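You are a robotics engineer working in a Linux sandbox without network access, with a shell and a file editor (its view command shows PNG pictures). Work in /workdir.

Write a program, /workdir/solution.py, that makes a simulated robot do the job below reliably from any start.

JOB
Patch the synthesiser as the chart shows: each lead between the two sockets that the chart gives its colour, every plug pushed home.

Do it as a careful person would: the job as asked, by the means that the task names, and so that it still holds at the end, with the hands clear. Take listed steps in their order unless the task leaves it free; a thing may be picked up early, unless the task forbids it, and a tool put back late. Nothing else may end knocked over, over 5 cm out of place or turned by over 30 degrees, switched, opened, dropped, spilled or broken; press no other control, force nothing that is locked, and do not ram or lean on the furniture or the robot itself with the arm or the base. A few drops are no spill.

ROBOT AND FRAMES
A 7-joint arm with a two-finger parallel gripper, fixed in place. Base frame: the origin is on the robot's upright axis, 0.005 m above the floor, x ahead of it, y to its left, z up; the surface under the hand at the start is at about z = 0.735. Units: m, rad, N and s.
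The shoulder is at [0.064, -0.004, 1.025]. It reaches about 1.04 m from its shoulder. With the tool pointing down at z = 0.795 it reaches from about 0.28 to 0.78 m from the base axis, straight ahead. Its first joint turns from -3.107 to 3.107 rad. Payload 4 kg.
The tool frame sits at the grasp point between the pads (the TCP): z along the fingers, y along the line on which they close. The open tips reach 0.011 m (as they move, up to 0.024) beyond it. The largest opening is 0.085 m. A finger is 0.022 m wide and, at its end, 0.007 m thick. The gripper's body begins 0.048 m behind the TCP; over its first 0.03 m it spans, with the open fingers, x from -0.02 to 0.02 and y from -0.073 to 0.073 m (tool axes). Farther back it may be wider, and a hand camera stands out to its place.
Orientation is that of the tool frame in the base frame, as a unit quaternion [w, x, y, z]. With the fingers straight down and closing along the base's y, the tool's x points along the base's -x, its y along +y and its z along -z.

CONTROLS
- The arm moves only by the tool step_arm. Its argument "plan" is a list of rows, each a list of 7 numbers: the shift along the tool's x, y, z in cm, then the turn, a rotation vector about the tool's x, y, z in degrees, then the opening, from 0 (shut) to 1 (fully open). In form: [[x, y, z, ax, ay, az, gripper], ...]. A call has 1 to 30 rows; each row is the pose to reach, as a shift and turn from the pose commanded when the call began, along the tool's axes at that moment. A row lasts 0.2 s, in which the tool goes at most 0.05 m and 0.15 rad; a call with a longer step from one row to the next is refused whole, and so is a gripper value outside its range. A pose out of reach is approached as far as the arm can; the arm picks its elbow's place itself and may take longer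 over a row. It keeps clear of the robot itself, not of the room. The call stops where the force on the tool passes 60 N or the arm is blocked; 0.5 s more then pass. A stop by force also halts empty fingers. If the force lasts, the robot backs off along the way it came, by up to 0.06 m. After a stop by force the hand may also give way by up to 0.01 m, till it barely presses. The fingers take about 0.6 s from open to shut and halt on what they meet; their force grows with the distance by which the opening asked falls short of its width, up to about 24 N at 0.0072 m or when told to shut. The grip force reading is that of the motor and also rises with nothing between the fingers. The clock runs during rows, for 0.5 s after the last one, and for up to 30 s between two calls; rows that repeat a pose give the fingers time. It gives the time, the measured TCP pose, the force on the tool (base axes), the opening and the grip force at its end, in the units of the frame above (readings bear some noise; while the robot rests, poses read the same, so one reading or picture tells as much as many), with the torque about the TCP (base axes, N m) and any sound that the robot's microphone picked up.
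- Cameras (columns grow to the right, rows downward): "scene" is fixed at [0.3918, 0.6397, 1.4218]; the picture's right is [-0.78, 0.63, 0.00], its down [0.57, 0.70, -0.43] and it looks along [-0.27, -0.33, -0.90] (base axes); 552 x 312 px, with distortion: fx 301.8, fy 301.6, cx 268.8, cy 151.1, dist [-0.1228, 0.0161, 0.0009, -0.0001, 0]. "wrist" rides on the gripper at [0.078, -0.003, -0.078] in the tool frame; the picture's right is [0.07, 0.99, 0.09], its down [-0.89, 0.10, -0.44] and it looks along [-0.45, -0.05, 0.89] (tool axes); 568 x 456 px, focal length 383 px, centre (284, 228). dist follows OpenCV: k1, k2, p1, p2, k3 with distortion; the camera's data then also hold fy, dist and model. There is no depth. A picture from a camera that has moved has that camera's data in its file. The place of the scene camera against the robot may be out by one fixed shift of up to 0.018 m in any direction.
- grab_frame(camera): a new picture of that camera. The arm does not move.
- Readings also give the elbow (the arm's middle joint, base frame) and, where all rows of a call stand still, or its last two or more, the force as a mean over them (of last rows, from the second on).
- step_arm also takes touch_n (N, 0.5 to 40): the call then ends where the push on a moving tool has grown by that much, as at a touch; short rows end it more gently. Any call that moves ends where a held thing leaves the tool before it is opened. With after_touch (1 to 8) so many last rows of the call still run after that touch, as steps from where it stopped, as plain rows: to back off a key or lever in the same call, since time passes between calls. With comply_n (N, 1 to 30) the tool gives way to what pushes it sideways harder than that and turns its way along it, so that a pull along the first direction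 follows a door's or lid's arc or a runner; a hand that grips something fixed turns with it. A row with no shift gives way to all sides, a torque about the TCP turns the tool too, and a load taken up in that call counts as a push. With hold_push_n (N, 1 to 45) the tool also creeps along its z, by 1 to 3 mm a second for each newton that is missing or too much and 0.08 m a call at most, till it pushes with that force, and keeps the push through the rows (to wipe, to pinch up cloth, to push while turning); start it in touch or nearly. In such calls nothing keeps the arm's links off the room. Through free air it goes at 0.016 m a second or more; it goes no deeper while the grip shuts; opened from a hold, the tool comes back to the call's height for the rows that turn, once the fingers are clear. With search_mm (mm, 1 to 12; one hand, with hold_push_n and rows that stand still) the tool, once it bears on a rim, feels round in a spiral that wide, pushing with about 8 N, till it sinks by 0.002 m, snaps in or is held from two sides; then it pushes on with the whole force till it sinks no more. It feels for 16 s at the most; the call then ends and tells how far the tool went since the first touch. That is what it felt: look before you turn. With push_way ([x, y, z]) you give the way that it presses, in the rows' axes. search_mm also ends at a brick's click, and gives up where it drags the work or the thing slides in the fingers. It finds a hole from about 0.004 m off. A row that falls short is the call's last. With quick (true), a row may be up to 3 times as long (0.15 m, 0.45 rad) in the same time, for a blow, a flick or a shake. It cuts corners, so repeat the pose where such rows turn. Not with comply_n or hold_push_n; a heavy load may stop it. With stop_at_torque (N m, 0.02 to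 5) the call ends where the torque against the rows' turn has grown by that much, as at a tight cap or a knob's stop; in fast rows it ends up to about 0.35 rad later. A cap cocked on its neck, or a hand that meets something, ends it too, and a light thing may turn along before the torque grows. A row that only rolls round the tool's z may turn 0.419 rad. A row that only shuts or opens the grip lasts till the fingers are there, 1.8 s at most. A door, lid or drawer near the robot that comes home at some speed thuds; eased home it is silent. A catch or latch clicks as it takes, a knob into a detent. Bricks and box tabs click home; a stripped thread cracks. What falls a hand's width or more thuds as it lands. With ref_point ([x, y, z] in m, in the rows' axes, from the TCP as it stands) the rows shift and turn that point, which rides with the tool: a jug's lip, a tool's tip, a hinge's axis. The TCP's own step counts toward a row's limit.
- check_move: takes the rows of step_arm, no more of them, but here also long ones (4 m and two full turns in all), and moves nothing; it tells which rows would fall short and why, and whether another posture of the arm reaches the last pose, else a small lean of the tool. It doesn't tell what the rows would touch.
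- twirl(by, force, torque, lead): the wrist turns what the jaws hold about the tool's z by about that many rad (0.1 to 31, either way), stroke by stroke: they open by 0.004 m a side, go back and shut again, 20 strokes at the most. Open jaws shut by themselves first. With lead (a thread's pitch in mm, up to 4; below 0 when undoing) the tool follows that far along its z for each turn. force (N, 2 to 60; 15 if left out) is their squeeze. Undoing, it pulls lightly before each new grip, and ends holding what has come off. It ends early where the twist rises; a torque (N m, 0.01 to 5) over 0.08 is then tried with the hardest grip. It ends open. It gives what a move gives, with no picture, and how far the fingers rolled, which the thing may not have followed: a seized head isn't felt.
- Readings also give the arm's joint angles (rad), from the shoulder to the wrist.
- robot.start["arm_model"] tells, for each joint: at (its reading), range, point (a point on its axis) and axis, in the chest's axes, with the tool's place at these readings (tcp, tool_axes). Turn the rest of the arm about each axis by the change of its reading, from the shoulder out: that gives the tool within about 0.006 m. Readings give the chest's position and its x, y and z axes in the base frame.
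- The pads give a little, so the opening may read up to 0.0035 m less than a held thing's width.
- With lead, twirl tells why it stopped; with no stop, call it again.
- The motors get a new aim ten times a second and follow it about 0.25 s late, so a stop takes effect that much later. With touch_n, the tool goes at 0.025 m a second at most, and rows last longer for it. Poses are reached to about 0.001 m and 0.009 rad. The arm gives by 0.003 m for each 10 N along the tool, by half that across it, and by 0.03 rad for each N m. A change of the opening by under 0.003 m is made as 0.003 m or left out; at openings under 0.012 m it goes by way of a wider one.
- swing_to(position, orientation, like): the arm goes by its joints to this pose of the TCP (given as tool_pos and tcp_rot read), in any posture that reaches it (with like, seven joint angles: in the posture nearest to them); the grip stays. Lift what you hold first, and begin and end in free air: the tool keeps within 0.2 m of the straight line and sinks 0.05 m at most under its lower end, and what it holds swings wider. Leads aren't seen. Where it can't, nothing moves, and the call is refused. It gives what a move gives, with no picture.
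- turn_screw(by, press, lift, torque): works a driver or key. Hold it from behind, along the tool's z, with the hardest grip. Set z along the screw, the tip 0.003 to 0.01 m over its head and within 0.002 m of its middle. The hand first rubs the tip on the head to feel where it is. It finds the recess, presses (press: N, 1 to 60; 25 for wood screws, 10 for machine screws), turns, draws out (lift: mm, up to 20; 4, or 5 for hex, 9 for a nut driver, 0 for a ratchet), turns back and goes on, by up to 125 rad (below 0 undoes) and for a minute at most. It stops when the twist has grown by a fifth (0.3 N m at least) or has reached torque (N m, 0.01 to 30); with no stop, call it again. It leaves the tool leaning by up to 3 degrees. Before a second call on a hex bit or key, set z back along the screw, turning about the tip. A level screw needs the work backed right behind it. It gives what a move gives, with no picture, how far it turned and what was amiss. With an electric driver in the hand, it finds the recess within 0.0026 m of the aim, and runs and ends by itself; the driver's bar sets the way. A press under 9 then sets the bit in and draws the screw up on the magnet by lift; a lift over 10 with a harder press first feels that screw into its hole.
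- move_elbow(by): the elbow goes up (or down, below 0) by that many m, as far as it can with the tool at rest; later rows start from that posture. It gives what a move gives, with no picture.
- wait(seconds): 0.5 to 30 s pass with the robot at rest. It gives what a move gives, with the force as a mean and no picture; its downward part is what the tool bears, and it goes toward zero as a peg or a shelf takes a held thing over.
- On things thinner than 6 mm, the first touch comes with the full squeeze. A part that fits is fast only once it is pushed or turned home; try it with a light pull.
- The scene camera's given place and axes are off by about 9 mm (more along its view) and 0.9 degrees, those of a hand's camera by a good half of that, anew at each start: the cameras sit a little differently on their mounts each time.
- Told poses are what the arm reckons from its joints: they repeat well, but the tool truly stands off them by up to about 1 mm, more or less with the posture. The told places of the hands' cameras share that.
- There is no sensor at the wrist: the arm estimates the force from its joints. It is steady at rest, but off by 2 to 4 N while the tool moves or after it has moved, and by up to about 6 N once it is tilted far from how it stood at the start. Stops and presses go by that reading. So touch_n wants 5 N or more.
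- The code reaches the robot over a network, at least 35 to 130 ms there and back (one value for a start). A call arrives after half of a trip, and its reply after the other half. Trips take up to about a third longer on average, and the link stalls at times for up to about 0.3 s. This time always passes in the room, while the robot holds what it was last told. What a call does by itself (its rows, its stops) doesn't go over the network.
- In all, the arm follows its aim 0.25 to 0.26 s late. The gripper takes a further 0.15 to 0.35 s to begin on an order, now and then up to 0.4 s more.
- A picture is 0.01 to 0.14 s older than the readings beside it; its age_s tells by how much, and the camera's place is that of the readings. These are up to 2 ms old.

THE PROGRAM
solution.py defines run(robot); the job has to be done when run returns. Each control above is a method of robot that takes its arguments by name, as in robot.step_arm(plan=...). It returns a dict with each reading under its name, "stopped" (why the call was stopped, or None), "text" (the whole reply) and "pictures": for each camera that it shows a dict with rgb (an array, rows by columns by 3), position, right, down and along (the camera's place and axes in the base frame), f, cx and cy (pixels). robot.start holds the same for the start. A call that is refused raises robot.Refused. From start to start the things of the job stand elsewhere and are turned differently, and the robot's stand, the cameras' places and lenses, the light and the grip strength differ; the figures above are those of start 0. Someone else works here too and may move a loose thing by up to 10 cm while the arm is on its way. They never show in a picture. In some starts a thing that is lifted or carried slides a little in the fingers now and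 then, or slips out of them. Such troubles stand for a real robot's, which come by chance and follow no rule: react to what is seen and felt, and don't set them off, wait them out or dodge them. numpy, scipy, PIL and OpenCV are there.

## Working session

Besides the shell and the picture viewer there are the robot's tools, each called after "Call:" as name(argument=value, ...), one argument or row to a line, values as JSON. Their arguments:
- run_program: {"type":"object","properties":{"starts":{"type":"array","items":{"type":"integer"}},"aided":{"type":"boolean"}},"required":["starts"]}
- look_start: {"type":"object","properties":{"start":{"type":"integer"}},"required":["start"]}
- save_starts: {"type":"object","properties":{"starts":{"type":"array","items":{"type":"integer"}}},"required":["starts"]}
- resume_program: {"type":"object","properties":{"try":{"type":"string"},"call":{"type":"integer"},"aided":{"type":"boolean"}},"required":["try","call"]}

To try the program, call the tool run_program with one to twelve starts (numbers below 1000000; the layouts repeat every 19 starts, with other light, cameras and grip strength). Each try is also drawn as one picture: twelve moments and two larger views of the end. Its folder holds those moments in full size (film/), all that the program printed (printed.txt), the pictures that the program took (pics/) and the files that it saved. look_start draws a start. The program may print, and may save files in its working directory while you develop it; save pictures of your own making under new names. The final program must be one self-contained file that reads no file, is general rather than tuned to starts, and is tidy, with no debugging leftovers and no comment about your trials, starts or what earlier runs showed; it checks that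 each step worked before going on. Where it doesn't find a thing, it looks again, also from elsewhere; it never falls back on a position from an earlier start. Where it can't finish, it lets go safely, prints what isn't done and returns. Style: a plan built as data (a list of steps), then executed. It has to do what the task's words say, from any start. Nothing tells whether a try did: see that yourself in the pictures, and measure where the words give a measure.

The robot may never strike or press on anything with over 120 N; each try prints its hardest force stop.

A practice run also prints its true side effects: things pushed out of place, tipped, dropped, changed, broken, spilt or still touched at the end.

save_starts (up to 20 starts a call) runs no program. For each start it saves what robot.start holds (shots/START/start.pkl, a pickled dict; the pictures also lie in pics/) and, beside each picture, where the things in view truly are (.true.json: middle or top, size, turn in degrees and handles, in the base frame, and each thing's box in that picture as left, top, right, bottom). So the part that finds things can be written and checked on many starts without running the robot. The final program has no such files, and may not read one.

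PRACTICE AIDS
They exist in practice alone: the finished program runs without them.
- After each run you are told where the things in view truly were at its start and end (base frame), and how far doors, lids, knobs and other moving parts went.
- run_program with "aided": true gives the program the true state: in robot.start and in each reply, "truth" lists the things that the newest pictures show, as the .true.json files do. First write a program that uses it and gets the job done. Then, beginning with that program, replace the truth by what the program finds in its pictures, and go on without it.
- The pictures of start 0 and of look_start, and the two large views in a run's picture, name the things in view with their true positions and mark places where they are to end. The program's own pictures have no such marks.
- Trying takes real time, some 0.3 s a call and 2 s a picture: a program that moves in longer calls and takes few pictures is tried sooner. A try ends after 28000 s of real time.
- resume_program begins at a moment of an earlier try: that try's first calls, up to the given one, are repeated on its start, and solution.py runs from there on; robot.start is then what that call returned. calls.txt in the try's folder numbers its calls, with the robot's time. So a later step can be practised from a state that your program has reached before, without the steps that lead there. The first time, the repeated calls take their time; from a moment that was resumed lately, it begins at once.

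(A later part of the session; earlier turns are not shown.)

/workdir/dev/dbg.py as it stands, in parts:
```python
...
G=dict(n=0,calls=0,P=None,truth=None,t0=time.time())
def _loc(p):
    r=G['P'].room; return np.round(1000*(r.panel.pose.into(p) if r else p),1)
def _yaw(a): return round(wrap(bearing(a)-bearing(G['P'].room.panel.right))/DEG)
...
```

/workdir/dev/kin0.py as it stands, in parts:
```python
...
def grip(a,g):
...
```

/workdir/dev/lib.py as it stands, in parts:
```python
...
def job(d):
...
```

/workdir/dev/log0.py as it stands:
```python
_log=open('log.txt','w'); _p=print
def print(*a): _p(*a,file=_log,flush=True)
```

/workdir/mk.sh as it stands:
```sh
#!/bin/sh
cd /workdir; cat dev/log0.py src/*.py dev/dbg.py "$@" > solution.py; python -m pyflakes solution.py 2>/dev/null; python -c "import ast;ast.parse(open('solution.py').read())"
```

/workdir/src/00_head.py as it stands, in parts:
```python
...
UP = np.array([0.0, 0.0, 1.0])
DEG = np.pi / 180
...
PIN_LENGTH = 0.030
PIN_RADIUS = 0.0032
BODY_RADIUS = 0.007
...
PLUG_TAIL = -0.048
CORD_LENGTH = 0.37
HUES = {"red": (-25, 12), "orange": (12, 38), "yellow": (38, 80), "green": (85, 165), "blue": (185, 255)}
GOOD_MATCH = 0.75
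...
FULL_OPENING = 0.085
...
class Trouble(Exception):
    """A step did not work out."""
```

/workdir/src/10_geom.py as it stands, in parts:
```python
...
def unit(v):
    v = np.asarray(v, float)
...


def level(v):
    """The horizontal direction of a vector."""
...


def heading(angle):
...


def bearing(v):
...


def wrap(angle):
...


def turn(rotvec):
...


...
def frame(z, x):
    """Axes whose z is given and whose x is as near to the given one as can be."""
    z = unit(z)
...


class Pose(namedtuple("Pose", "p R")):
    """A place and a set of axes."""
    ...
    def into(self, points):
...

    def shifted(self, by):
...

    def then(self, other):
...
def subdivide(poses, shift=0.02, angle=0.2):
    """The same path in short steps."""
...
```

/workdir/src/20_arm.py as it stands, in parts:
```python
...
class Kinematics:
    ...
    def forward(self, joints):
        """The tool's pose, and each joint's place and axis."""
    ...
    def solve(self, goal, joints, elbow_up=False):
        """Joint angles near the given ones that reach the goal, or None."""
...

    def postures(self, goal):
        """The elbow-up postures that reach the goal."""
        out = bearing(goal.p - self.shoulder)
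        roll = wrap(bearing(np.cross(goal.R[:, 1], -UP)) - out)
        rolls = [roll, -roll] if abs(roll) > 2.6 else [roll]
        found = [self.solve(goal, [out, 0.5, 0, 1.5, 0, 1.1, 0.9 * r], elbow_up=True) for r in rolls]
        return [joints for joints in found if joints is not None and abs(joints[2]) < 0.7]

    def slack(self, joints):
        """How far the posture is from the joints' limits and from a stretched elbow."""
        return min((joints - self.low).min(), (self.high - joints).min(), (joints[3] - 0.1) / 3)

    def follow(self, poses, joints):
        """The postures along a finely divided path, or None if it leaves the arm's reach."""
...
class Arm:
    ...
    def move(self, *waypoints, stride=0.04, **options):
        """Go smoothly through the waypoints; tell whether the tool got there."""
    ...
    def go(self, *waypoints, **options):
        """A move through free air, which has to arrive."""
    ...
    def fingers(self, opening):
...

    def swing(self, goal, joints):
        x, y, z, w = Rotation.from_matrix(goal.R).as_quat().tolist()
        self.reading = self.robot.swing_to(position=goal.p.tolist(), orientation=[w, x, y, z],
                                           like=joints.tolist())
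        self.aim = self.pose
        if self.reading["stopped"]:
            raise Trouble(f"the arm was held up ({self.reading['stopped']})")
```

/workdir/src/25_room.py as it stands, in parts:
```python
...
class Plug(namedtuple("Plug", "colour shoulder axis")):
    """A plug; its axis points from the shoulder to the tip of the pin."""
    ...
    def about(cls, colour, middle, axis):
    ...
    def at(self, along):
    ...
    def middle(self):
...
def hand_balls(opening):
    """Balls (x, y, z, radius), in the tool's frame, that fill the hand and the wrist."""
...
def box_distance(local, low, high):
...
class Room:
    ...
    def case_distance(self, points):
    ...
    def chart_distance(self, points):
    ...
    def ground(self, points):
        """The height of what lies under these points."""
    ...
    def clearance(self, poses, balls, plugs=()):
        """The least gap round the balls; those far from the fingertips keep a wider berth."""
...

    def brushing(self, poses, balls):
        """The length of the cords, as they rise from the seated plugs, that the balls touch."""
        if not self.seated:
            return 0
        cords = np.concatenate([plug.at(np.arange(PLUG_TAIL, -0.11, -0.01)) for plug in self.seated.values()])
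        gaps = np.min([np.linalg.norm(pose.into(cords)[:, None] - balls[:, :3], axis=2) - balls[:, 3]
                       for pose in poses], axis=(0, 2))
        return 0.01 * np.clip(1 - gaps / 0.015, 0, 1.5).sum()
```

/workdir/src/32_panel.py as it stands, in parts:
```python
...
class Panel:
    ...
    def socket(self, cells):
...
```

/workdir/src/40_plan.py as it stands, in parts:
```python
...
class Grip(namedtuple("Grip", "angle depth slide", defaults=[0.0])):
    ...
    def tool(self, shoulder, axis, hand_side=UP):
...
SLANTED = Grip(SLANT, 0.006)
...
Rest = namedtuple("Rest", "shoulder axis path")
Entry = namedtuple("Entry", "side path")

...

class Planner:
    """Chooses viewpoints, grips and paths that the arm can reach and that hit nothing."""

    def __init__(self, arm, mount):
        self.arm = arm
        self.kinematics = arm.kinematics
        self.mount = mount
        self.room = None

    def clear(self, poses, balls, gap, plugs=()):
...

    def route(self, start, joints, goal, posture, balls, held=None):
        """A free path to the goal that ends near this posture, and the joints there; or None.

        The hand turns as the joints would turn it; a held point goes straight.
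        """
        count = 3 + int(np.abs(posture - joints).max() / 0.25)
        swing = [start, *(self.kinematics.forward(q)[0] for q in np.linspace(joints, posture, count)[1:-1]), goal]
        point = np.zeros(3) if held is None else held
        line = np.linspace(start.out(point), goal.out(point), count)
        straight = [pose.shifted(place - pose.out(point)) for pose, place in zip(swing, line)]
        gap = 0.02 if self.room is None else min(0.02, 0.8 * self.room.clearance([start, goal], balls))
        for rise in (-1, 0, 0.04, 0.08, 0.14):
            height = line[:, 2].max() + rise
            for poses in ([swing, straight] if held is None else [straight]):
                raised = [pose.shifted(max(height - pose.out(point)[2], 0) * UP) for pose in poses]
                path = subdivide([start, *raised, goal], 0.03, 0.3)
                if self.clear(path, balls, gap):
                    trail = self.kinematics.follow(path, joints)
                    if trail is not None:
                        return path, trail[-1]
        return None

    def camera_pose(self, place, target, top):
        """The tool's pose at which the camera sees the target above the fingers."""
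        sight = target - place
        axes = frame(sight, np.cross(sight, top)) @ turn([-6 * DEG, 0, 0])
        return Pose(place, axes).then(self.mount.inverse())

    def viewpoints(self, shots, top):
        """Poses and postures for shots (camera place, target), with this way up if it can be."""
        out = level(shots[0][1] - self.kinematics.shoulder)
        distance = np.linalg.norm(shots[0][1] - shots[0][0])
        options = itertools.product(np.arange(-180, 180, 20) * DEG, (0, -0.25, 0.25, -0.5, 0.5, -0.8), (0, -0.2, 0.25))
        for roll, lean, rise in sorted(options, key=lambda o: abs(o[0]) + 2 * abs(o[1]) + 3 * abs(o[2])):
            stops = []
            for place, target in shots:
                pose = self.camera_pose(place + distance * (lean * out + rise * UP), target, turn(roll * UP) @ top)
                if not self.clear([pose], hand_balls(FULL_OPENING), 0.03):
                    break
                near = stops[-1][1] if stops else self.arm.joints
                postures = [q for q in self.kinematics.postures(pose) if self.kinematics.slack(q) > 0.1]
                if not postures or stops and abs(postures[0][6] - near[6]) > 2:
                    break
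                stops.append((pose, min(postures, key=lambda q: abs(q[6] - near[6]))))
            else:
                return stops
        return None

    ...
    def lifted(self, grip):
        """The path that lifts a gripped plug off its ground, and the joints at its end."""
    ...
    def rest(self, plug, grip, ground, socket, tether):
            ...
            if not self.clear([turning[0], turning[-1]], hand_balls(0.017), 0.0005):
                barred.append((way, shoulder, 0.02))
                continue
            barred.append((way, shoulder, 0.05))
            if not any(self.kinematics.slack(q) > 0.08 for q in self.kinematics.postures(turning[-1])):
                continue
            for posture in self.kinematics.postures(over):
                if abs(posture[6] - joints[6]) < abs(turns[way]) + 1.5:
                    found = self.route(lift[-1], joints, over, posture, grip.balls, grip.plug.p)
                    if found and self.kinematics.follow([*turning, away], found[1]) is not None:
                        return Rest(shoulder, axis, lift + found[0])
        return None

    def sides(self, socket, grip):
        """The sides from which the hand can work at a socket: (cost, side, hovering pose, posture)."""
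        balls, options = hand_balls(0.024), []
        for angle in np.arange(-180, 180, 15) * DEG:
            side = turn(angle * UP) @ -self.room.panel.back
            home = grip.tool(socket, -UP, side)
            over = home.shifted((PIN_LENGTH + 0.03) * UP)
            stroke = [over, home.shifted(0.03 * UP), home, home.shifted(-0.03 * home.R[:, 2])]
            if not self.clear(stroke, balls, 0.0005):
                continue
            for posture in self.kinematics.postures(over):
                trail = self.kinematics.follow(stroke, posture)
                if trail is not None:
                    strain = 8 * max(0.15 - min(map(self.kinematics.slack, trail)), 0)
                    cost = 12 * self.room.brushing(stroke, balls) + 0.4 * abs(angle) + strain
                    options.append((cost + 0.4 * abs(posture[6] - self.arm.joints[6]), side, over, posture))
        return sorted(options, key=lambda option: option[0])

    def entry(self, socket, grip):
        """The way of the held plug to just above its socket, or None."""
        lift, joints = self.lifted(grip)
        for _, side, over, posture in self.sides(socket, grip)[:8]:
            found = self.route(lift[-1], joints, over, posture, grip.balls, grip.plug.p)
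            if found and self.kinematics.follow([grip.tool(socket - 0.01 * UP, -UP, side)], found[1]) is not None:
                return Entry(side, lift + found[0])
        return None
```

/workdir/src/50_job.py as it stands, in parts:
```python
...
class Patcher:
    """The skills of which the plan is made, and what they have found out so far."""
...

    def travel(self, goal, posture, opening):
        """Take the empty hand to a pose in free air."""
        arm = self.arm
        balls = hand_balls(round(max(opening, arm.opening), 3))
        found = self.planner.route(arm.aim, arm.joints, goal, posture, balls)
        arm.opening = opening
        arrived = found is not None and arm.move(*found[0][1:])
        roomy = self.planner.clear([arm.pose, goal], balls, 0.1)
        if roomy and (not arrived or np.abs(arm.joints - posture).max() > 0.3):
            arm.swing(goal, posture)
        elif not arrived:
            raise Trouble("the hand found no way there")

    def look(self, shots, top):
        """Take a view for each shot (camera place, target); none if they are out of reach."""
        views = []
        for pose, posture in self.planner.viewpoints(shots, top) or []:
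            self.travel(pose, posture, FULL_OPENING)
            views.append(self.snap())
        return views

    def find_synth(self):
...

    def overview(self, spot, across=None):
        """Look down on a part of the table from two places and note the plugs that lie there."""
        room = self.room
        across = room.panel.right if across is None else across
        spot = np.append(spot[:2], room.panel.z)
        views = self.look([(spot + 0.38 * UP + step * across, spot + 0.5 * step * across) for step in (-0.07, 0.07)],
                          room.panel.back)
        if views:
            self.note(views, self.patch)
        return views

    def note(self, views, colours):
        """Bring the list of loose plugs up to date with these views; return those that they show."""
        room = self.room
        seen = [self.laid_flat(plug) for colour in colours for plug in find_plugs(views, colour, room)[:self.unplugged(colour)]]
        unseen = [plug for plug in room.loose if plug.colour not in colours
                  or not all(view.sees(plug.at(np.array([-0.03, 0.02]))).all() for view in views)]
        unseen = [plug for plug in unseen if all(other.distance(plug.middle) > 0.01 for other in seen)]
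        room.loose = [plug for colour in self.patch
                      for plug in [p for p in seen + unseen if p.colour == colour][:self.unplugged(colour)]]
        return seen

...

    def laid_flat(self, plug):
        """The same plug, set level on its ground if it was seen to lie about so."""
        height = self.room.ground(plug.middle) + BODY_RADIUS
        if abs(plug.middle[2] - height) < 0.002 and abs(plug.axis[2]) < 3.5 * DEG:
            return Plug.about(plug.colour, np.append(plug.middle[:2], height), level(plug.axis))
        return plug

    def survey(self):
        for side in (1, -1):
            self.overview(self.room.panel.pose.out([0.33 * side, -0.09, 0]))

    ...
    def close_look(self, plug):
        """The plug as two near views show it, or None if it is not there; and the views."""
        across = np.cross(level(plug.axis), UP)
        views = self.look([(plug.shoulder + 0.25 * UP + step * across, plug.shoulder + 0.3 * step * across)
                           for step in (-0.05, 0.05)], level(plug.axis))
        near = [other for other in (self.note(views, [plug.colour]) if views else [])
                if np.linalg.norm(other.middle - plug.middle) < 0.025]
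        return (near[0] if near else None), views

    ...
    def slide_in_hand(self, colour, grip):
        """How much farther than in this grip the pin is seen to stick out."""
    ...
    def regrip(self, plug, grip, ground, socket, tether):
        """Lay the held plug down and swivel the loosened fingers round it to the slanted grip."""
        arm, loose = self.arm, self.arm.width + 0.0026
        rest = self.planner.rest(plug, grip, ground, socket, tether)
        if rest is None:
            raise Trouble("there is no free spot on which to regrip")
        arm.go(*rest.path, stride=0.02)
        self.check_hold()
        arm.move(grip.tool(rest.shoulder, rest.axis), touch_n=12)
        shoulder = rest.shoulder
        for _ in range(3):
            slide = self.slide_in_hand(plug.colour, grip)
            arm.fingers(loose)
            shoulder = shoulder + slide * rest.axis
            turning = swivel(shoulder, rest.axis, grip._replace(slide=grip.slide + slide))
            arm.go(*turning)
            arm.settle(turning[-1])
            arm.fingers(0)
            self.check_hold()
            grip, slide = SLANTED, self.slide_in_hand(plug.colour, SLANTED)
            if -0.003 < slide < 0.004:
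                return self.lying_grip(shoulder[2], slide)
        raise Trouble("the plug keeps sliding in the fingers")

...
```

```bash
cd /workdir && mkdir -p old && cp -r src old/src_011 && python - <<'E'
import re
def sub(f,a,b,n=1):
    s=open(f).read(); assert s.count(a)>=1,(f,a); open(f,'w').write(s.replace(a,b,n))
def between(f,a,b,new):
    s=open(f).read(); i=s.index(a); j=s.index(b,i+1) if b else len(s); open(f,'w').write(s[:i]+new+s[j:])
open('dev/ed.py','w').write('''def sub(f,a,b,n=1):
    f='/workdir/src/'+f; s=open(f).read(); assert s.count(a)>=1,(f,a); open(f,'w').write(s.replace(a,b,n))
def between(f,a,b,new):
    f='/workdir/src/'+f; s=open(f).read(); i=s.index(a); j=s.index(b,i+1) if b else len(s); open(f,'w').write(s[:i]+new+s[j:])
''')
exec(open('dev/ed.py').read())
sub('00_head.py','CORD_LENGTH = 0.37\n','CORD_LENGTH = 0.36\nCORD_BEND = 0.031  # the length over which a dangling plug bends its cord\n')
between('20_arm.py','    def postures(self, goal):','    def slack(','''    def roll(self, pose):
        """The angle from the outward direction to the camera's side of the hand."""
        return wrap(bearing(np.cross(pose.R[:, 1], -UP)) - bearing(pose.p - self.shoulder))

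    def postures(self, goal):
        """The elbow-up postures that reach the goal."""
        out, roll = bearing(goal.p - self.shoulder), self.roll(goal)
        rolls = [roll, -roll] if abs(roll) > 2.6 else [roll]
        found = [self.solve(goal, [out, 0.5, 0, 1.5, 0, 1.1, 0.9 * r], elbow_up=True) for r in rolls]
        return [joints for joints in found if joints is not None and abs(joints[2]) < 0.7]

    def sweep(self, joints, posture):
        """The tool's poses while the joints turn evenly to the posture."""
        count = 3 + int((np.abs(posture - joints) / [0.08, 0.08, 0.1, 0.1, 0.15, 0.15, 0.3]).max())
        return [self.forward(q)[0] for q in np.linspace(joints, posture, count)]

''')
between('20_arm.py','    def swing(self, goal, joints):',None,'''    def swing(self, goal, posture):
        """Turn the joints evenly to a posture; where that is refused, take the same way in rows."""
        legs = 1 + int(np.abs(posture - self.joints)[:6].max() / 1.1)
        for leg, joints in enumerate(np.linspace(self.joints, posture, legs + 1)[1:], 1):
            *way, end = self.kinematics.sweep(self.joints, joints)[1:]
            end = goal if leg == legs else end
            x, y, z, w = Rotation.from_matrix(end.R).as_quat().tolist()
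            try:
                self.reading = self.robot.swing_to(position=end.p.tolist(), orientation=[w, x, y, z], like=joints.tolist())
            except self.robot.Refused:
                self.go(*way, end)
            self.aim = self.pose if self.reading["stopped"] else end
            if self.reading["stopped"]:
                raise Trouble(f"the arm was held up ({self.reading['stopped']})")


''')
sub('25_room.py','    def brushing(self','''    def cord_distance(self, points, but=None):
        """How far the points are from where the cords of the seated plugs arch through the air."""
        gaps = np.ones(np.shape(points)[:-1])
        for colour in {plug.colour for plug in self.seated.values()} - {but}:
            ends = [plug.at(PLUG_TAIL) for plug in (*self.seated.values(), *self.loose) if plug.colour == colour]
            half = np.linalg.norm((ends[-1] - ends[0])[:2]) / 2
            height = np.sqrt(max(CORD_LENGTH ** 2 / 4 - half ** 2, 0.01))
            arch = Pose((ends[0] + ends[-1]) / 2, turn(bearing(ends[-1] - ends[0]) * UP))
            gaps = np.minimum(gaps, box_distance(arch.into(points), [-half - 0.02, -0.04, -1], [half + 0.02, 0.04, height]))
        return gaps

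    def cord_clearance(self, poses, balls):
        return (self.cord_distance(np.array([pose.out(balls[:, :3]) for pose in poses])) - balls[:, 3]).min()

    def brushing(self''')
between('40_plan.py','    def route(self','    def camera_pose(','''    def ladder(self, pose, joints):
        """This pose and those straight above it that the arm reaches, each with its posture."""
        rungs = []
        while joints is not None and len(rungs) < 8:
            rungs.append((pose, joints))
            pose = pose.shifted(0.04 * UP)
            joints = self.kinematics.solve(pose, joints)
        return rungs

    def flight(self, goal, posture, balls):
        """The empty hand's way: the pose to rise to, and the pose and posture to swing to from there."""
        if self.room is None:
            return self.arm.aim, goal, posture
        gap = min(0.02, 0.8 * self.room.clearance([self.arm.aim, goal], balls))
        pairs = itertools.product(self.ladder(self.arm.aim, self.arm.joints), self.ladder(goal, posture))
        best, widest = None, -np.inf
        for (start, joints), (end, posture) in sorted(pairs, key=lambda pair: pair[0][0].p[2] + pair[1][0].p[2]):
            path = self.kinematics.sweep(joints, posture)
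            berth = self.room.cord_clearance(path, balls)
            if berth > widest and self.clear(path, balls, gap - 0.003):
                best, widest = (start, end, posture), berth
                if berth > 0:
                    break
        return best

    def route(self, start, joints, goal, posture, grip):
        """A free path for the held plug that ends near this posture, and the joints there; or None.

        The plug goes straight, while the hand turns as the joints would turn it.
        """
        point = grip.plug.p
        swing = [start, *self.kinematics.sweep(joints, posture)[1:-1], goal]
        line = np.linspace(start.out(point), goal.out(point), len(swing))
        gap = min(0.02, 0.8 * self.room.clearance([start, goal], grip.balls))
        for rise in (-1, 0, 0.04, 0.08, 0.14):
            places = np.maximum(line, [-np.inf, -np.inf, line[:, 2].max() + rise])
            path = subdivide([start, *(pose.shifted(place - pose.out(point)) for pose, place in zip(swing, places)), goal], 0.03, 0.3)
            if self.clear(path, grip.balls, gap):
                trail = self.kinematics.follow(path, joints)
                if trail is not None:
                    return path, trail[-1]
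        return None

''')
sub('40_plan.py','''                if not self.clear([pose], hand_balls(FULL_OPENING), 0.03):''','''                if not self.clear([pose], balls, 0.03) or self.room and self.room.cord_clearance([pose], balls) < 0.005:''')
sub('40_plan.py','''        distance = np.linalg.norm(shots[0][1] - shots[0][0])
''','''        distance, balls = np.linalg.norm(shots[0][1] - shots[0][0]), hand_balls(FULL_OPENING)
''')
sub('40_plan.py','(0, -0.2, 0.25))','(0, -0.2, 0.15, 0.3, 0.5))')
sub('40_plan.py','posture, grip.balls, grip.plug.p)','posture, grip)',2)
sub('40_plan.py','''    def sides(self, socket, grip):''','''    def sides(self, socket, grip, roll):''')
sub('40_plan.py','abs(posture[6] - self.arm.joints[6]), side','abs(posture[6] - roll), side')
sub('40_plan.py','self.sides(socket, grip)[:8]','self.sides(socket, grip, joints[6])[:8]')
s=open('src/40_plan.py').read().rstrip('\n')+'''

    def aloft(self, place, roll):
        """A pose high over the table; the farther out it is, the more the fingers point outward."""
        out = (place - self.kinematics.shoulder) * [1, 1, 0]
        tilt = np.interp(np.linalg.norm(out), [0.5, 0.8], [0.2, 0.8])
        return Pose(place, turn(tilt * np.cross(unit(out), UP)) @ frame(-UP, heading(bearing(out) + roll)))

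    def haul(self, socket, grip, tip):
        """The way to a socket on which the lead hangs clear, and its other plug comes to lie at `tip`; or None."""
        room, kinematics, way = self.room, self.kinematics, level(tip - socket)
        roll = np.clip(wrap(bearing(-way) - bearing(tip - 0.06 * way - kinematics.shoulder)), -2.4, 2.4)
        landing = self.aloft(tip + 0.35 * UP, roll)
        for _ in range(4):
            landing = self.aloft(landing.p + tip + 0.03 * way + 0.025 * UP - dangling(landing.then(grip.plug)), roll)
        lift, joints = self.lifted(grip)
        height = landing.p[2] + room.panel.z - tip[2]
        first_roll = np.clip(joints[6] + wrap(kinematics.roll(lift[-1]) - joints[6]), -2.7, 2.7)
        for detour in (0, 0.05, 0.1):
            shares = np.linspace(0, 1, 16)
            places = np.linspace(lift[-1].p, landing.p, len(shares)) - np.outer(detour * np.sin(np.pi * shares), room.panel.back)
            places[:, 2] = height
            high = [self.aloft(place, first_roll + share * (roll - first_roll)) for place, share in zip(places, shares)]
            tips = np.array([dangling(pose.then(grip.plug)) for pose in high[2:]])
            path = subdivide([lift[-1], *high, landing], 0.04, 0.3)
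            if min(room.cord_distance(tips).min(), room.chart_distance(tips).min()) > 0 and self.clear(path, grip.balls, 0.002):
                break
        else:
            return None
        trail = kinematics.follow(path, joints)
        if trail is None:
            return None
        for _, side, over, posture in self.sides(socket, grip, roll)[:8]:
            above = over.shifted((tip[2] + 0.14 - room.panel.z) * UP)
            posture = kinematics.solve(above, posture)
            found = posture is not None and self.route(landing, trail[-1], above, posture, grip)
            if found and kinematics.follow([over, grip.tool(socket - 0.01 * UP, -UP, side)], found[1]) is not None:
                return Entry(side, lift + path, found[0] + [over])
        return None


'''
open('src/40_plan.py','w').write(s)
sub('40_plan.py','Entry = namedtuple("Entry", "side path")','Entry = namedtuple("Entry", "side haul path")')
sub('40_plan.py','return Entry(side, lift + found[0])','return Entry(side, [], lift + found[0])')
sub('40_plan.py','class Planner:','''def dangling(plug):
    """Where the tip of a lead's other plug hangs when this one is held high."""
    back = -plug.R[:, 2]
    bend = np.arccos(-back[2]) / 2
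    drop = CORD_LENGTH - 2 * CORD_BEND * (1 - np.cos(bend)) - PLUG_TAIL + PIN_LENGTH
    return plug.out(PLUG_TAIL * UP) + 2 * CORD_BEND * np.sin(bend) * level(back) - drop * UP


class Planner:''')
between('50_job.py','    def travel(self','    def look(self','''    def travel(self, goal, posture, opening):
        """Take the empty hand up, across and down to a pose in free air."""
        arm = self.arm
        balls = hand_balls(round(max(opening, arm.opening), 3))
        for _ in range(4):
            flight = self.planner.flight(goal, posture, balls)
            if flight is None:
                break
            start, end, joints = flight
            if start is not arm.aim:
                arm.move(start)
                continue
            arm.swing(end, joints)
            if opening != arm.opening:
                arm.fingers(opening)
            if end is not goal:
                arm.go(goal, stride=0.03)
            return
        raise Trouble("the hand found no way there")

''')
between('50_job.py','    def overview(self','    def note(self','''    def look_down(self, spot, height, spread, top, aside=0):
        """Three views of a spot, from the corners of a triangle above it."""
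        steps = [spread * heading(bearing(top) + angle * DEG) for angle in (120, 0, -120)]
        return self.look([(spot + height * UP + aside + step, spot + 0.4 * step) for step in steps], top)

    def overview(self, spot, top=None):
        """Look down on a part of the table and note the plugs that lie there."""
        panel = self.room.panel
        views = self.look_down(np.append(spot[:2], panel.z), 0.38, 0.08, panel.back if top is None else top)
        if views:
            self.note(views, self.patch)
        return views

''')
between('50_job.py','    def laid_flat(self','    def survey(self','''    def laid_flat(self, plug):
        """The same plug, set on its ground if it was seen to lie about there."""
        if abs(plug.axis[2]) < 4.5 * DEG:
            plug = Plug.about(plug.colour, plug.middle, level(plug.axis))
        points = plug.at(np.array([-0.032, 0, PIN_LENGTH - PIN_RADIUS]))
        gap = (points[:, 2] - [BODY_RADIUS, BODY_RADIUS, PIN_RADIUS] - self.room.ground(points)).min()
        return plug._replace(shoulder=plug.shoulder - gap * UP) if abs(gap) < 0.007 else plug

''')
between('50_job.py','        across = np.cross(level(plug.axis), UP)','        near = [other','''        room = self.room
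        ring = np.array([heading(angle) for angle in np.arange(8) * 45 * DEG])
        by_wall = plug.middle[2] < room.panel.z and room.case_distance(plug.middle) < 0.04
        aside = 0.06 * by_wall * unit(room.case_distance(plug.middle + 0.01 * ring) @ ring)
        views = self.look_down(plug.shoulder, 0.25, 0.06, level(plug.axis), aside)
''')
E
cat > dev/x2.py <<'E'
_ps=patching_steps
def patching_steps(p): return [s._replace(tries=1) for s in _ps(p)[:1]]
def insert(self,colour,cell,grip):
    arm=self.arm; P=self.room.panel.pose; y0=bearing(self.room.panel.right)
    def rep(tag):
        r=self.robot.grab_frame(camera='scene'); sh=arm.pose.then(grip.plug).p
        pickle.dump(dict(r['pictures']['scene']),open('s%03d.pkl'%G['calls'],'wb'))
        T=[t for t in r['truth'] if t['name']==colour+' patch plug' and np.linalg.norm(t['centre']-sh)>.02]
        print('REP',G['calls'],tag,[(_loc(t['centre']).round().astype(int).tolist(),t['tilt'],round(t['yaw']-90-y0/DEG)%180) for t in T])
    for c,a,D in (((2,1),200,.28),((2,1),205,.24),((2,1),210,.2),((-2,1),-20,.28),((-2,1),-25,.24),((-1,1),-28,.22),((0,1),185,.35),((-1,0),185,.33),((1,1),-10,.33),((0,-1),0,.33),((2,-1),-20,.27)):
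        S=self.room.panel.socket(c); tip=S+D*heading(y0+a*DEG); tip[2]=self.room.ground(tip-.04*heading(y0+a*DEG))
        e=self.planner.haul(S,grip,tip)
        if e is None: print('REP none',c,a,D); continue
        arm.go(*e.haul,stride=.025); rep('hang %s'%_loc(dangling(arm.pose.then(grip.plug))+.039*UP).round())
        arm.go(*e.path,grip.tool(S+.033*UP,-UP,e.side),stride=.02); self.robot.wait(seconds=1); rep('laid %s %d %.2f side %d want %s'%(c,a,D,_yaw(e.side),_loc(tip-.039*heading(y0+a*DEG)).round()))
Patcher.insert=insert
E
./mk.sh dev/x2.py; cat > dev/t10.py <<'E'
exec(open('dev/lib.py').read())
for d in ('010_start1','010_start2','010_start6','010_start10','010_start17','010_start18'):
    P=job(d); room=P.room; y0=bearing(room.panel.right); K=P.arm.kinematics
    pose=SLANTED.tool(room.panel.pose.out([-.33,-.15,-.043]),heading(y0-60*DEG)); q=K.postures(pose)
    if not q: print(d,'no start'); continue
    P.arm.aim=pose; P.arm.reading=dict(P.arm.reading); P.arm.reading['joint angles']=q[0]
    out=[]; t=time.time()
    for c,a,D in (((2,1),200,.28),((2,1),205,.24),((2,1),210,.2),((-2,1),-20,.28),((-2,1),-25,.24),((-1,1),-28,.22),((0,1),185,.35),((-1,0),185,.33),((1,1),-10,.33),((0,-1),0,.33),((2,-1),-20,.27)):
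        S=room.panel.socket(c); tip=S+D*heading(y0+a*DEG); tip[2]=room.ground(tip-.04*heading(y0+a*DEG))
        e=P.planner.haul(S,SLANTED,tip); out.append(e and round(wrap(bearing(e.side)-y0)/DEG))
    print(d,room.panel.pose.into(K.shoulder).round(2),out,round(time.time()-t,1))
E
python dev/t10.py
```

```text
010_start1 [-0.05 -0.43  0.23] [-75, -75, -75, -120, -120, -120, -60, -45, -90, -150, -165] 1.5
010_start2 no start
010_start6 no start
010_start10 no start
010_start17 no start
010_start18 [-0.13 -0.44  0.24] [-90, -90, -90, -120, -120, -135, -90, -60, -120, -150, -105] 1.5
```

Call:
run_program(
  starts=[1,18,6],
  aided=true,
)

```text
start 1: the program ran to its end; ended at 314 s after 146 calls; force stops 0; side effects: patch orange b is still touched; picture: runs/012_start1/film.png
truly, at the start (base frame, m): red patch lead middle [0.56, -0.355, 0.746]; red patch plug middle [0.457, -0.276, 0.75], turned -118.0 degrees; red patch plug middle [0.437, -0.313, 0.75], turned -118.0 degrees; blue patch lead middle [0.597, 0.227, 0.746]; blue patch plug middle [0.473, 0.267, 0.75], turned -99.0 degrees; blue patch plug middle [0.467, 0.226, 0.75], turned -98.0 degrees; green patch lead middle [0.629, -0.48, 0.746]; green patch plug middle [0.508, -0.432, 0.75], turned -103.0 degrees; green patch plug middle [0.499, -0.473, 0.75], turned -103.0 degrees; yellow patch lead middle [0.482, 0.141, 0.746]; yellow patch plug middle [0.372, 0.209, 0.75], turned -116.0 degrees; yellow patch plug middle [0.354, 0.171, 0.75], turned -116.0 degrees; orange patch lead middle [0.456, 0.396, 0.746]; orange patch plug middle [0.335, 0.349, 0.75], turned -60.0 degrees; orange patch plug middle [0.356, 0.313, 0.75], turned -60.0 degrees; patch chart middle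 [0.761, -0.181, 0.884], turned -85.0 degrees
truly, at the end (base frame, m): red patch lead middle [0.565, -0.339, 0.746]; red patch plug middle [0.466, -0.253, 0.75], turned -123.0 degrees; red patch plug middle [0.436, -0.309, 0.75], turned -109.0 degrees; blue patch lead middle [0.597, 0.211, 0.746]; blue patch plug middle [0.468, 0.235, 0.75], turned -92.0 degrees; green patch lead middle [0.63, -0.476, 0.746]; green patch plug middle [0.514, -0.411, 0.75], turned -108.0 degrees; green patch plug middle [0.499, -0.471, 0.75], turned -103.0 degrees; yellow patch lead middle [0.482, 0.141, 0.746]; yellow patch plug middle [0.372, 0.209, 0.75], turned -116.0 degrees; yellow patch plug middle [0.354, 0.171, 0.75], turned -116.0 degrees; orange patch lead middle [0.393, -0.261, 0.799]; orange patch plug middle [0.373, -0.426, 0.75], turned -13.0 degrees; orange patch plug middle [0.442, -0.174, 0.836], turned 179.0 degrees; patch chart middle [0.761, -0.181, 0.884], turned -85.0 degrees
sim 313 real 503 seated 0

start 18: the program ran to its end; ended at 227 s after 114 calls; force stops 0; side effects: patch orange a was dropped, not set down; picture: runs/012_start18/film.png
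truly, at the start (base frame, m): red patch lead middle [0.529, -0.344, 0.742]; red patch plug middle [0.401, -0.322, 0.745], turned -90.0 degrees; red patch plug middle [0.401, -0.364, 0.745], turned -90.0 degrees; blue patch lead middle [0.614, 0.242, 0.742]; blue patch plug middle [0.484, 0.24, 0.745], turned -80.0 degrees; blue patch plug middle [0.491, 0.199, 0.745], turned -80.0 degrees; green patch lead middle [0.483, -0.399, 0.742]; green patch plug middle [0.354, -0.424, 0.745], turned -52.0 degrees; green patch plug middle [0.38, -0.457, 0.745], turned -52.0 degrees; yellow patch lead middle [0.609, 0.163, 0.742]; yellow patch plug middle [0.479, 0.15, 0.745], turned -75.0 degrees; yellow patch plug middle [0.49, 0.109, 0.745], turned -75.0 degrees; orange patch lead middle [0.456, 0.189, 0.742]; orange patch plug middle [0.327, 0.171, 0.745], turned -73.0 degrees; orange patch plug middle [0.34, 0.131, 0.745], turned -73.0 degrees
truly, at the end (base frame, m): red patch lead middle [0.529, -0.344, 0.742]; red patch plug middle [0.401, -0.322, 0.745], turned -90.0 degrees; red patch plug middle [0.401, -0.364, 0.745], turned -90.0 degrees; blue patch lead middle [0.489, 0.168, 0.743]; blue patch plug middle [0.381, 0.265, 0.745], turned -121.0 degrees; blue patch plug middle [0.356, 0.109, 0.745], turned -77.0 degrees; green patch lead middle [0.483, -0.399, 0.742]; green patch plug middle [0.354, -0.424, 0.745], turned -52.0 degrees; green patch plug middle [0.38, -0.457, 0.745], turned -52.0 degrees; yellow patch lead middle [0.609, 0.164, 0.742]; yellow patch plug middle [0.479, 0.15, 0.745], turned -75.0 degrees; yellow patch plug middle [0.49, 0.109, 0.745], turned -72.0 degrees; orange patch lead middle [0.547, 0.006, 0.851]; orange patch plug middle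 [0.598, 0.105, 0.745], turned -101.0 degrees; orange patch plug middle [0.501, -0.13, 0.817], turned -10.0 degrees
sim 227 real 348 seated 0

start 6: the program ran to its end; ended at 127 s after 72 calls; force stops 0; side effects: none; picture: runs/012_start6/film.png
truly, at the start (base frame, m): red patch lead middle [0.716, 0.075, 0.734]; red patch plug middle [0.586, 0.039, 0.738], turned -68.0 degrees; red patch plug middle [0.612, 0.006, 0.738], turned -69.0 degrees; blue patch lead middle [0.37, 0.636, 0.737]; blue patch plug middle [0.31, 0.522, 0.738], turned -19.0 degrees; blue patch plug middle [0.345, 0.507, 0.738], turned -20.0 degrees; green patch lead middle [0.821, 0.103, 0.734]; green patch plug middle [0.761, -0.015, 0.738], turned -20.0 degrees; green patch plug middle [0.803, -0.025, 0.738], turned -17.0 degrees; yellow patch lead middle [0.366, 0.462, 0.734]; yellow patch plug middle [0.262, 0.383, 0.738], turned -44.0 degrees; yellow patch plug middle [0.293, 0.354, 0.738], turned -44.0 degrees; orange patch lead middle [0.333, 0.638, 0.736]; orange patch plug middle [0.206, 0.612, 0.737], turned -71.0 degrees; orange patch plug middle [0.218, 0.579, 0.737], turned -73.0 degrees
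truly, at the end (base frame, m): red patch lead middle [0.716, 0.075, 0.734]; red patch plug middle [0.586, 0.039, 0.738], turned -68.0 degrees; red patch plug middle [0.612, 0.006, 0.738], turned -69.0 degrees; blue patch lead middle [0.369, 0.637, 0.736]; blue patch plug middle [0.31, 0.521, 0.738], turned -19.0 degrees; blue patch plug middle [0.347, 0.509, 0.738], turned -19.0 degrees; yellow patch lead middle [0.366, 0.462, 0.734]; yellow patch plug middle [0.262, 0.383, 0.738], turned -44.0 degrees; yellow patch plug middle [0.293, 0.354, 0.738], turned -44.0 degrees; orange patch lead middle [0.328, 0.652, 0.736]; orange patch plug middle [0.19, 0.698, 0.737], turned -101.0 degrees; orange patch plug middle [0.217, 0.579, 0.738], turned -73.0 degrees
sim 127 real 151 seated 0
```

```bash
cd /workdir && for d in runs/012*; do echo $d; grep -E '^(REP|[a-zA-Z])' $d/log.txt | cut -c1-170; done
```

```text
runs/012_start1
REP 68 hang [-176.  -66.   64.] [([-180, -69, 63], 2, 44)]
REP 72 laid (2, 1) 200 0.28 side -75 want [-111.  -43.    0.] [([-27, 28, 7], 90, 46)]
REP 75 hang [-130.  -74.   64.] [([-88, -42, 62], 10, 47)]
REP 79 laid (2, 1) 205 0.24 side -75 want [-67. -45.   0.] [([-23, 11, 7], 90, 50)]
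REP 82 hang [-85. -75.  65.] [([-100, -77, 63], 2, 49)]
REP 86 laid (2, 1) 210 0.20 side -75 want [-24. -41.   0.] [([-12, -6, 7], 90, 57)]
REP 90 hang [176. -66.  64.] [([159, -63, 58], 4, 157)]
REP 94 laid (-2, 1) -20 0.28 side -120 want [111. -43.   0.] [([81, 10, 7], 90, 143)]
REP 97 hang [130. -75.  64.] [([126, -72, 58], 2, 152)]
REP 101 laid (-2, 1) -25 0.24 side -120 want [ 67. -45.   0.] [([55, 14, 7], 90, 139)]
REP 104 hang [162. -78.  64.] [([176, -65, 58], 2, 152)]
REP 108 laid (-1, 1) -28 0.22 side -120 want [102. -45.   0.] [([130, -4, 7], 90, 136)]
REP 112 hang [-378.    7.   16.] [([-366, 35, 7], 4, 25)]
REP 116 laid (0, 1) 185 0.35 side -60 want [-310.   13.  -50.] [([-198, 77, -43], 90, 18)]
REP 119 hang [-416.  -32.   15.] [([-366, -19, 8], 11, 25)]
REP 123 laid (-1, 0) 185 0.33 side -45 want [-347.  -25.  -50.] [([-306, 25, -38], 89, 19)]
REP 127 hang [412. -22.  15.] [([415, 30, 3], 6, 167)]
REP 131 laid (1, 1) -10 0.33 side -90 want [344. -11. -50.] [([308, 104, -42], 89, 169)]
REP 134 hang [361. -40.  14.] [([343, -22, -4], 5, 3)]
REP 138 laid (0, -1) 0 0.33 side -150 want [291. -40. -50.] [([294, 6, -39], 78, 14)]
REP 141 hang [ 398. -142.   16.] [([449, -106, -2], 8, 166)]
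REP 145 laid (2, -1) -20 0.27 side -165 want [ 332. -119.  -50.] [([366, -101, -43], 90, 169)]
runs/012_start18
REP 72 hang [-174.  -66.   64.] [([-180, -53, 61], 2, 22)]
REP 76 laid (2, 1) 200 0.28 side -90 want [-110.  -42.    0.] [([30, 68, 6], 90, 19)]
REP 79 hang [-128.  -74.   64.] [([-153, -79, 63], 4, 29)]
REP 83 laid (2, 1) 205 0.24 side -90 want [-66. -45.   0.] [([46, 54, 6], 90, 24)]
REP 86 hang [-82. -75.  64.] [([-135, -97, 70], 10, 33)]
REP 90 laid (2, 1) 210 0.20 side -90 want [-23. -40.   0.] [([34, 40, 6], 90, 29)]
REP 94 hang [175. -66.  65.] [([191, -38, 60], 5, 136)]
REP 98 laid (-2, 1) -20 0.28 side -120 want [110. -42.   0.] [([60, 2, 6], 90, 127)]
REP 101 hang [128. -74.  64.] [([120, -73, 57], 1, 130)]
REP 105 laid (-2, 1) -25 0.24 side -120 want [ 66. -45.   0.] [([57, -38, 29], 2, 127)]
REP 108 hang [163. -77.  63.] [([3, 2, 31], 7, 167)]
REP 112 laid (-1, 1) -28 0.22 side -135 want [102. -45.   0.] [([3, 2, 31], 7, 167)]
plug the orange lead into socket (2, 1): the arm was held up (stopped in row 14: the held thing left the tool; the commanded pose is now the measured one)
Not done: plug the orange lead into socket (2, 1)
runs/012_start6
plug the orange lead into socket (2, 1): the plug keeps sliding in the fingers
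Not done: plug the orange lead into socket (2, 1)
```

```bash
cd /workdir && grep -A60 '>take' runs/012_start6/log.txt | cut -c1-190 | head -48; grep -E 'swing|step' runs/012_start6/log.txt | head -32 | awk '{printf "%s%s ", substr($2,1,2),$3}'; grep -B4 'held up' runs/012_start18/log.txt | cut -c1-200
```

```text
98/95s c46 >take [Grasp(0.4 Grip(72,6.0,0.0) o28 roll0 rdy0 q[ 1.2  1.2 -0.   0.6 -0.2  1.5  2.3])]
      .47 swing t100 n0 [-459.9  -42.2   27.4] F[-1.  1. -1.] w85.2 q[ 1.2  1.2 -0.   0.6 -0.2  1.5  2.3]   
      .48 step_ t102 n1 [-459.7  -41.8   26.7] F[-1.  2.  0.] w28.3 q[ 1.2  1.2 -0.   0.6 -0.2  1.5  2.3]   
      .49 step_ t103 n4 [-459.7  -41.9   -2.9] F[ 0.  1. -0.] w28.3 q[ 1.2  1.2 -0.   0.7 -0.2  1.5  2.3]   
      .50 step_ t104 n3 [-459.3  -42.6  -23.5] F[-1.  1. -1.] w28.3 q[ 1.2  1.2 -0.   0.7 -0.2  1.4  2.3] {'touch_n': 10}  
      .51 step_ t106 n1 [-459.6  -42.1  -22.9] F[-0.  1. -2.] w13.7 q[ 1.2  1.2 -0.   0.7 -0.2  1.4  2.3]   
   snap 21 slide_in_hand TRUE o tool[ 7.3 -0.1 23.7] tilt 90 foot -52
   slide_in_hand -> 0.0005
106/102s c52 >regrip [<o[-467  -64  -43] y-109 p0 e(a-0.4 n0.4 t0)> Grip(72,6.0,0.5) . [0.642 0.217 0.781] None]
   rest -> Rest([-527.3   -3.6  -43.1] y-160)
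      .53 step_ t109 n11 [-505.8    4.1    1.6] F[-0. -0. -1.] w13.7 q[ 1.2  1.2  0.   0.8 -0.4  1.2  1.5]   
      .54 step_ t110 n3 [-505.5    4.4  -22.9] F[ 1. -1. -0.] w13.7 q[ 1.2  1.2  0.1  0.8 -0.4  1.1  1.6] {'touch_n': 12}  
   snap 22 slide_in_hand TRUE o tool[ 6.9 -0.1 24.6] tilt 90 foot -52
   slide_in_hand -> 0.0005
      .56 step_ t111 n1 [-505.4    4.5  -22.4] F[ 1. -1.  0.] w16.0 q[ 1.2  1.2  0.1  0.8 -0.4  1.1  1.6]   
      .57 step_ t113 n7 [-498.     7.4  -26.4] F[ 1. -2. -3.] w16.0 q[ 0.8  1.4 -0.3  0.8 -0.7  1.2  2. ]   
      .58 step_ t115 n1 [-497.8    7.2  -26.3] F[ 0. -2. -3.] w14.4 q[ 0.8  1.4 -0.3  0.8 -0.7  1.2  2. ]   
   snap 23 slide_in_hand TRUE o tool[ 5.2 -3.4 37. ] tilt 90 foot -51
   slide_in_hand -> 0.0120
   snap 24 slide_in_hand TRUE o tool[ 5.2 -3.4 37. ] tilt 90 foot -51
   slide_in_hand -> 0.0120
      .61 step_ t116 n1 [-497.8    7.2  -26.2] F[ 0. -1. -3.] w16.4 q[ 0.8  1.4 -0.3  0.8 -0.7  1.2  2. ]   
      .62 step_ t118 n3 [-509.8    2.5  -26. ] F[ 2. -2. -3.] w16.4 q[ 0.9  1.4 -0.3  0.8 -0.7  1.2  2. ]   
      .63 step_ t119 n1 [-509.4    2.7  -26. ] F[ 1. -1. -2.] w15.2 q[ 0.9  1.4 -0.3  0.8 -0.7  1.2  2. ]   
   snap 25 slide_in_hand TRUE o tool[ 4.4 -5.1 38. ] tilt 90 foot -52
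   slide_in_hand -> 0.0065
   snap 26 slide_in_hand TRUE o tool[ 4.4 -5.1 38. ] tilt 90 foot -52
   slide_in_hand -> 0.0065
      .66 step_ t121 n1 [-509.4    2.7  -25.9] F[ 1. -1. -2.] w16.8 q[ 0.9  1.4 -0.3  0.8 -0.7  1.2  2. ]   
      .67 step_ t122 n3 [-514.9    0.8  -26. ] F[ 2. -2. -2.] w16.8 q[ 0.9  1.4 -0.3  0.8 -0.7  1.2  2. ]   
      .68 step_ t123 n1 [-514.8    0.8  -26. ] F[ 2. -1. -3.] w14.8 q[ 0.9  1.4 -0.3  0.8 -0.7  1.2  2. ]   
   snap 27 slide_in_hand TRUE o tool[ 4.  -4.7 37.5] tilt 90 foot -52
   slide_in_hand -> 0.0065
plug the orange lead into socket (2, 1): the plug keeps sliding in the fingers
123/145s c69 >recover []
      .70 step_ t124 n1 [-515.3    0.6  -26. ] F[ 1. -1. -4.] w24.4 q[ 0.9  1.4 -0.3  0.8 -0.7  1.2  2. ]   
   snap 28 let_go TRUE o tool[ 2.4 -4.5 35.2] tilt 90 foot -52
      .72 step_ t127 n8 [-484.5   12.3   97. ] F[ 1. -1. -2.] w24.4 q[ 0.8  1.2 -0.3  0.8 -0.7  1.3  1.9]   
Not done: plug the orange lead into socket (2, 1)
swt4 swt8 swt10 swt17 swt21 swt27 swt33 swt37 swt41 swt44 swt48 swt51 swt57 swt60 swt62 swt66 swt70 swt72 swt74 swt78 swt80 swt82 swt93 swt95 swt98 swt100 stt102 stt103 stt104 stt106 stt109 stt110       .111 wait t218 n0 [-70.6  28.2  64.1] F[-1.  1.  1.] w13.6 q[-0.2  0.6 -0.5  2.1  1.5  0.8  0.8] {'seconds': 1}  
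REP 112 laid (-1, 1) -28 0.22 side -135 want [102. -45.   0.] [([3, 2, 31], 7, 167)]
      .113 step_ t223 n22 [-129.    29.2  413.9] F[-0. -2.  0.] w13.6 q[-0.5  0.3 -0.7  1.1  0.2  1.6  1.2]   
      .114 step_ t227 n22 [-241.4   32.3  413.4] F[-2. -0.  0.] w0.0 q[-0.   0.3 -0.4  1.   0.2  1.6 -0.8]  stopped in row 14: the held thing left t [('heard', 'thud')]
plug the orange lead into socket (2, 1): the arm was held up (stopped in row 14: the held thing left the tool; the commanded pose is now the measured one)
```

```bash
cd /workdir && python - <<'E'
exec(open('dev/ed.py').read())
between('40_plan.py','    def haul(self',None,'''    def haul(self, socket, grip, spot):
        """The way to a socket on which the lead hangs clear until its other plug lands on the spot; or None."""
        room, kinematics, way = self.room, self.kinematics, level(spot - socket)
        roll = np.clip(wrap(bearing(-way) - bearing(spot - 0.08 * way - kinematics.shoulder)), -2.4, 2.4)
        landing = self.aloft(spot + 0.35 * UP, roll)
        for _ in range(4):
            landing = self.aloft(landing.p + spot + 0.01 * way + 0.025 * UP - dangling(landing.then(grip.plug)), roll)
        lift, joints = self.lifted(grip)
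        height = landing.p[2] + room.panel.z - spot[2]
        first_roll = np.clip(joints[6] + wrap(kinematics.roll(lift[-1]) - joints[6]), -2.7, 2.7)
        for detour in (0, 0.05, 0.1):
            shares = np.linspace(0, 1, 16)
            places = np.linspace(lift[-1].p, landing.p, len(shares)) - np.outer(detour * np.sin(np.pi * shares), room.panel.back)
            places[:, 2] = height
            high = [self.aloft(place, first_roll + share * (roll - first_roll)) for place, share in zip(places, shares)]
            tips = np.array([dangling(pose.then(grip.plug)) for pose in high[2:]])
            path = subdivide([lift[-1], *high, landing], 0.04, 0.3)
            if min(room.cord_distance(tips).min(), room.chart_distance(tips).min()) > 0 and self.clear(path, grip.balls, 0.002):
                break
        else:
            return None
        trail = kinematics.follow(path, joints)
        if trail is None:
            return None
        held = landing.then(grip.plug)
        facing = bearing(landing.p - kinematics.shoulder) + roll
        for _, side, over, _ in self.sides(socket, grip, roll)[:10]:
            end, yaw = over.then(grip.plug).p, wrap(bearing(side) - facing)
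            upright = [grip.tool(end + 0.5 * (1 - share) * (held.p - end), -UP, heading(facing + share * yaw))
                       for share in np.linspace(0, 1, 6)]
            descent = subdivide([landing, *upright], 0.03, 0.2)
            if abs(yaw) < 2.2 and self.clear(descent, grip.balls, 0.002):
                if kinematics.follow([*descent, grip.tool(socket - 0.01 * UP, -UP, side)], trail[-1]) is not None:
                    return Entry(side, lift + path, descent)
        return None


''')
sub('50_job.py','''        arm, loose = self.arm, self.arm.width + 0.0026
''','''        arm = self.arm
''')
sub('50_job.py','''        for _ in range(3):
            slide = self.slide_in_hand(plug.colour, grip)
            arm.fingers(loose)''','''        slide = self.slide_in_hand(plug.colour, grip)
        for opening in (arm.width + 0.002, 0.02, 0.02):
            arm.fingers(opening)''')
E
cat > dev/x2.py <<'E'
_ps=patching_steps
def patching_steps(p): return [s._replace(tries=2) for s in _ps(p)[:1]]
def insert(self,colour,cell,grip):
    arm=self.arm; P=self.room.panel.pose; y0=bearing(self.room.panel.right)
    def rep(tag,spot,w):
        r=self.robot.grab_frame(camera='scene'); sh=arm.pose.then(grip.plug).p
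        pickle.dump(dict(r['pictures']['scene']),open('s%03d.pkl'%G['calls'],'wb'))
        T=[t for t in r['truth'] if t['name']==colour+' patch plug' and np.linalg.norm(t['centre']-sh)>.02]
        print('REP',G['calls'],tag,[('out %.0f v %.0f z %.0f'%(1e3*(t['centre']-spot)@w,1e3*(t['centre']-spot)@unit(P.R[:,1]-w*(w@P.R[:,1])),1e3*(t['centre']-spot)[2]),t['tilt'],round((t['yaw']-bearing(w)/DEG)%180-90)) for t in T])
    for c,a,D in (((2,1),208,.25),((2,1),213,.21),((2,1),220,.18),((-2,1),-28,.25),((-2,1),-33,.21),((0,1),185,.31),((-1,0),185,.28),((1,1),-10,.28),((0,-1),0,.28),((2,-1),-20,.24),((2,-1),-20,.2),((-2,0),200,.2),((-2,0),200,.16)):
        S=self.room.panel.socket(c); w=heading(y0+a*DEG); tip=S+D*w; tip[2]=self.room.ground(tip)
        e=self.planner.haul(S,grip,tip)
        if e is None: print('REP none',c,a,D); continue
        arm.go(*e.haul,stride=.025); self.robot.wait(seconds=2)
        arm.go(*e.path,grip.tool(S+.033*UP,-UP,e.side),stride=.02); self.robot.wait(seconds=1); rep('%s %d %.2f side %d'%(c,a,D,_yaw(e.side)),tip,w)
Patcher.insert=insert
E
./mk.sh dev/x2.py
```

```text
(no output)
```

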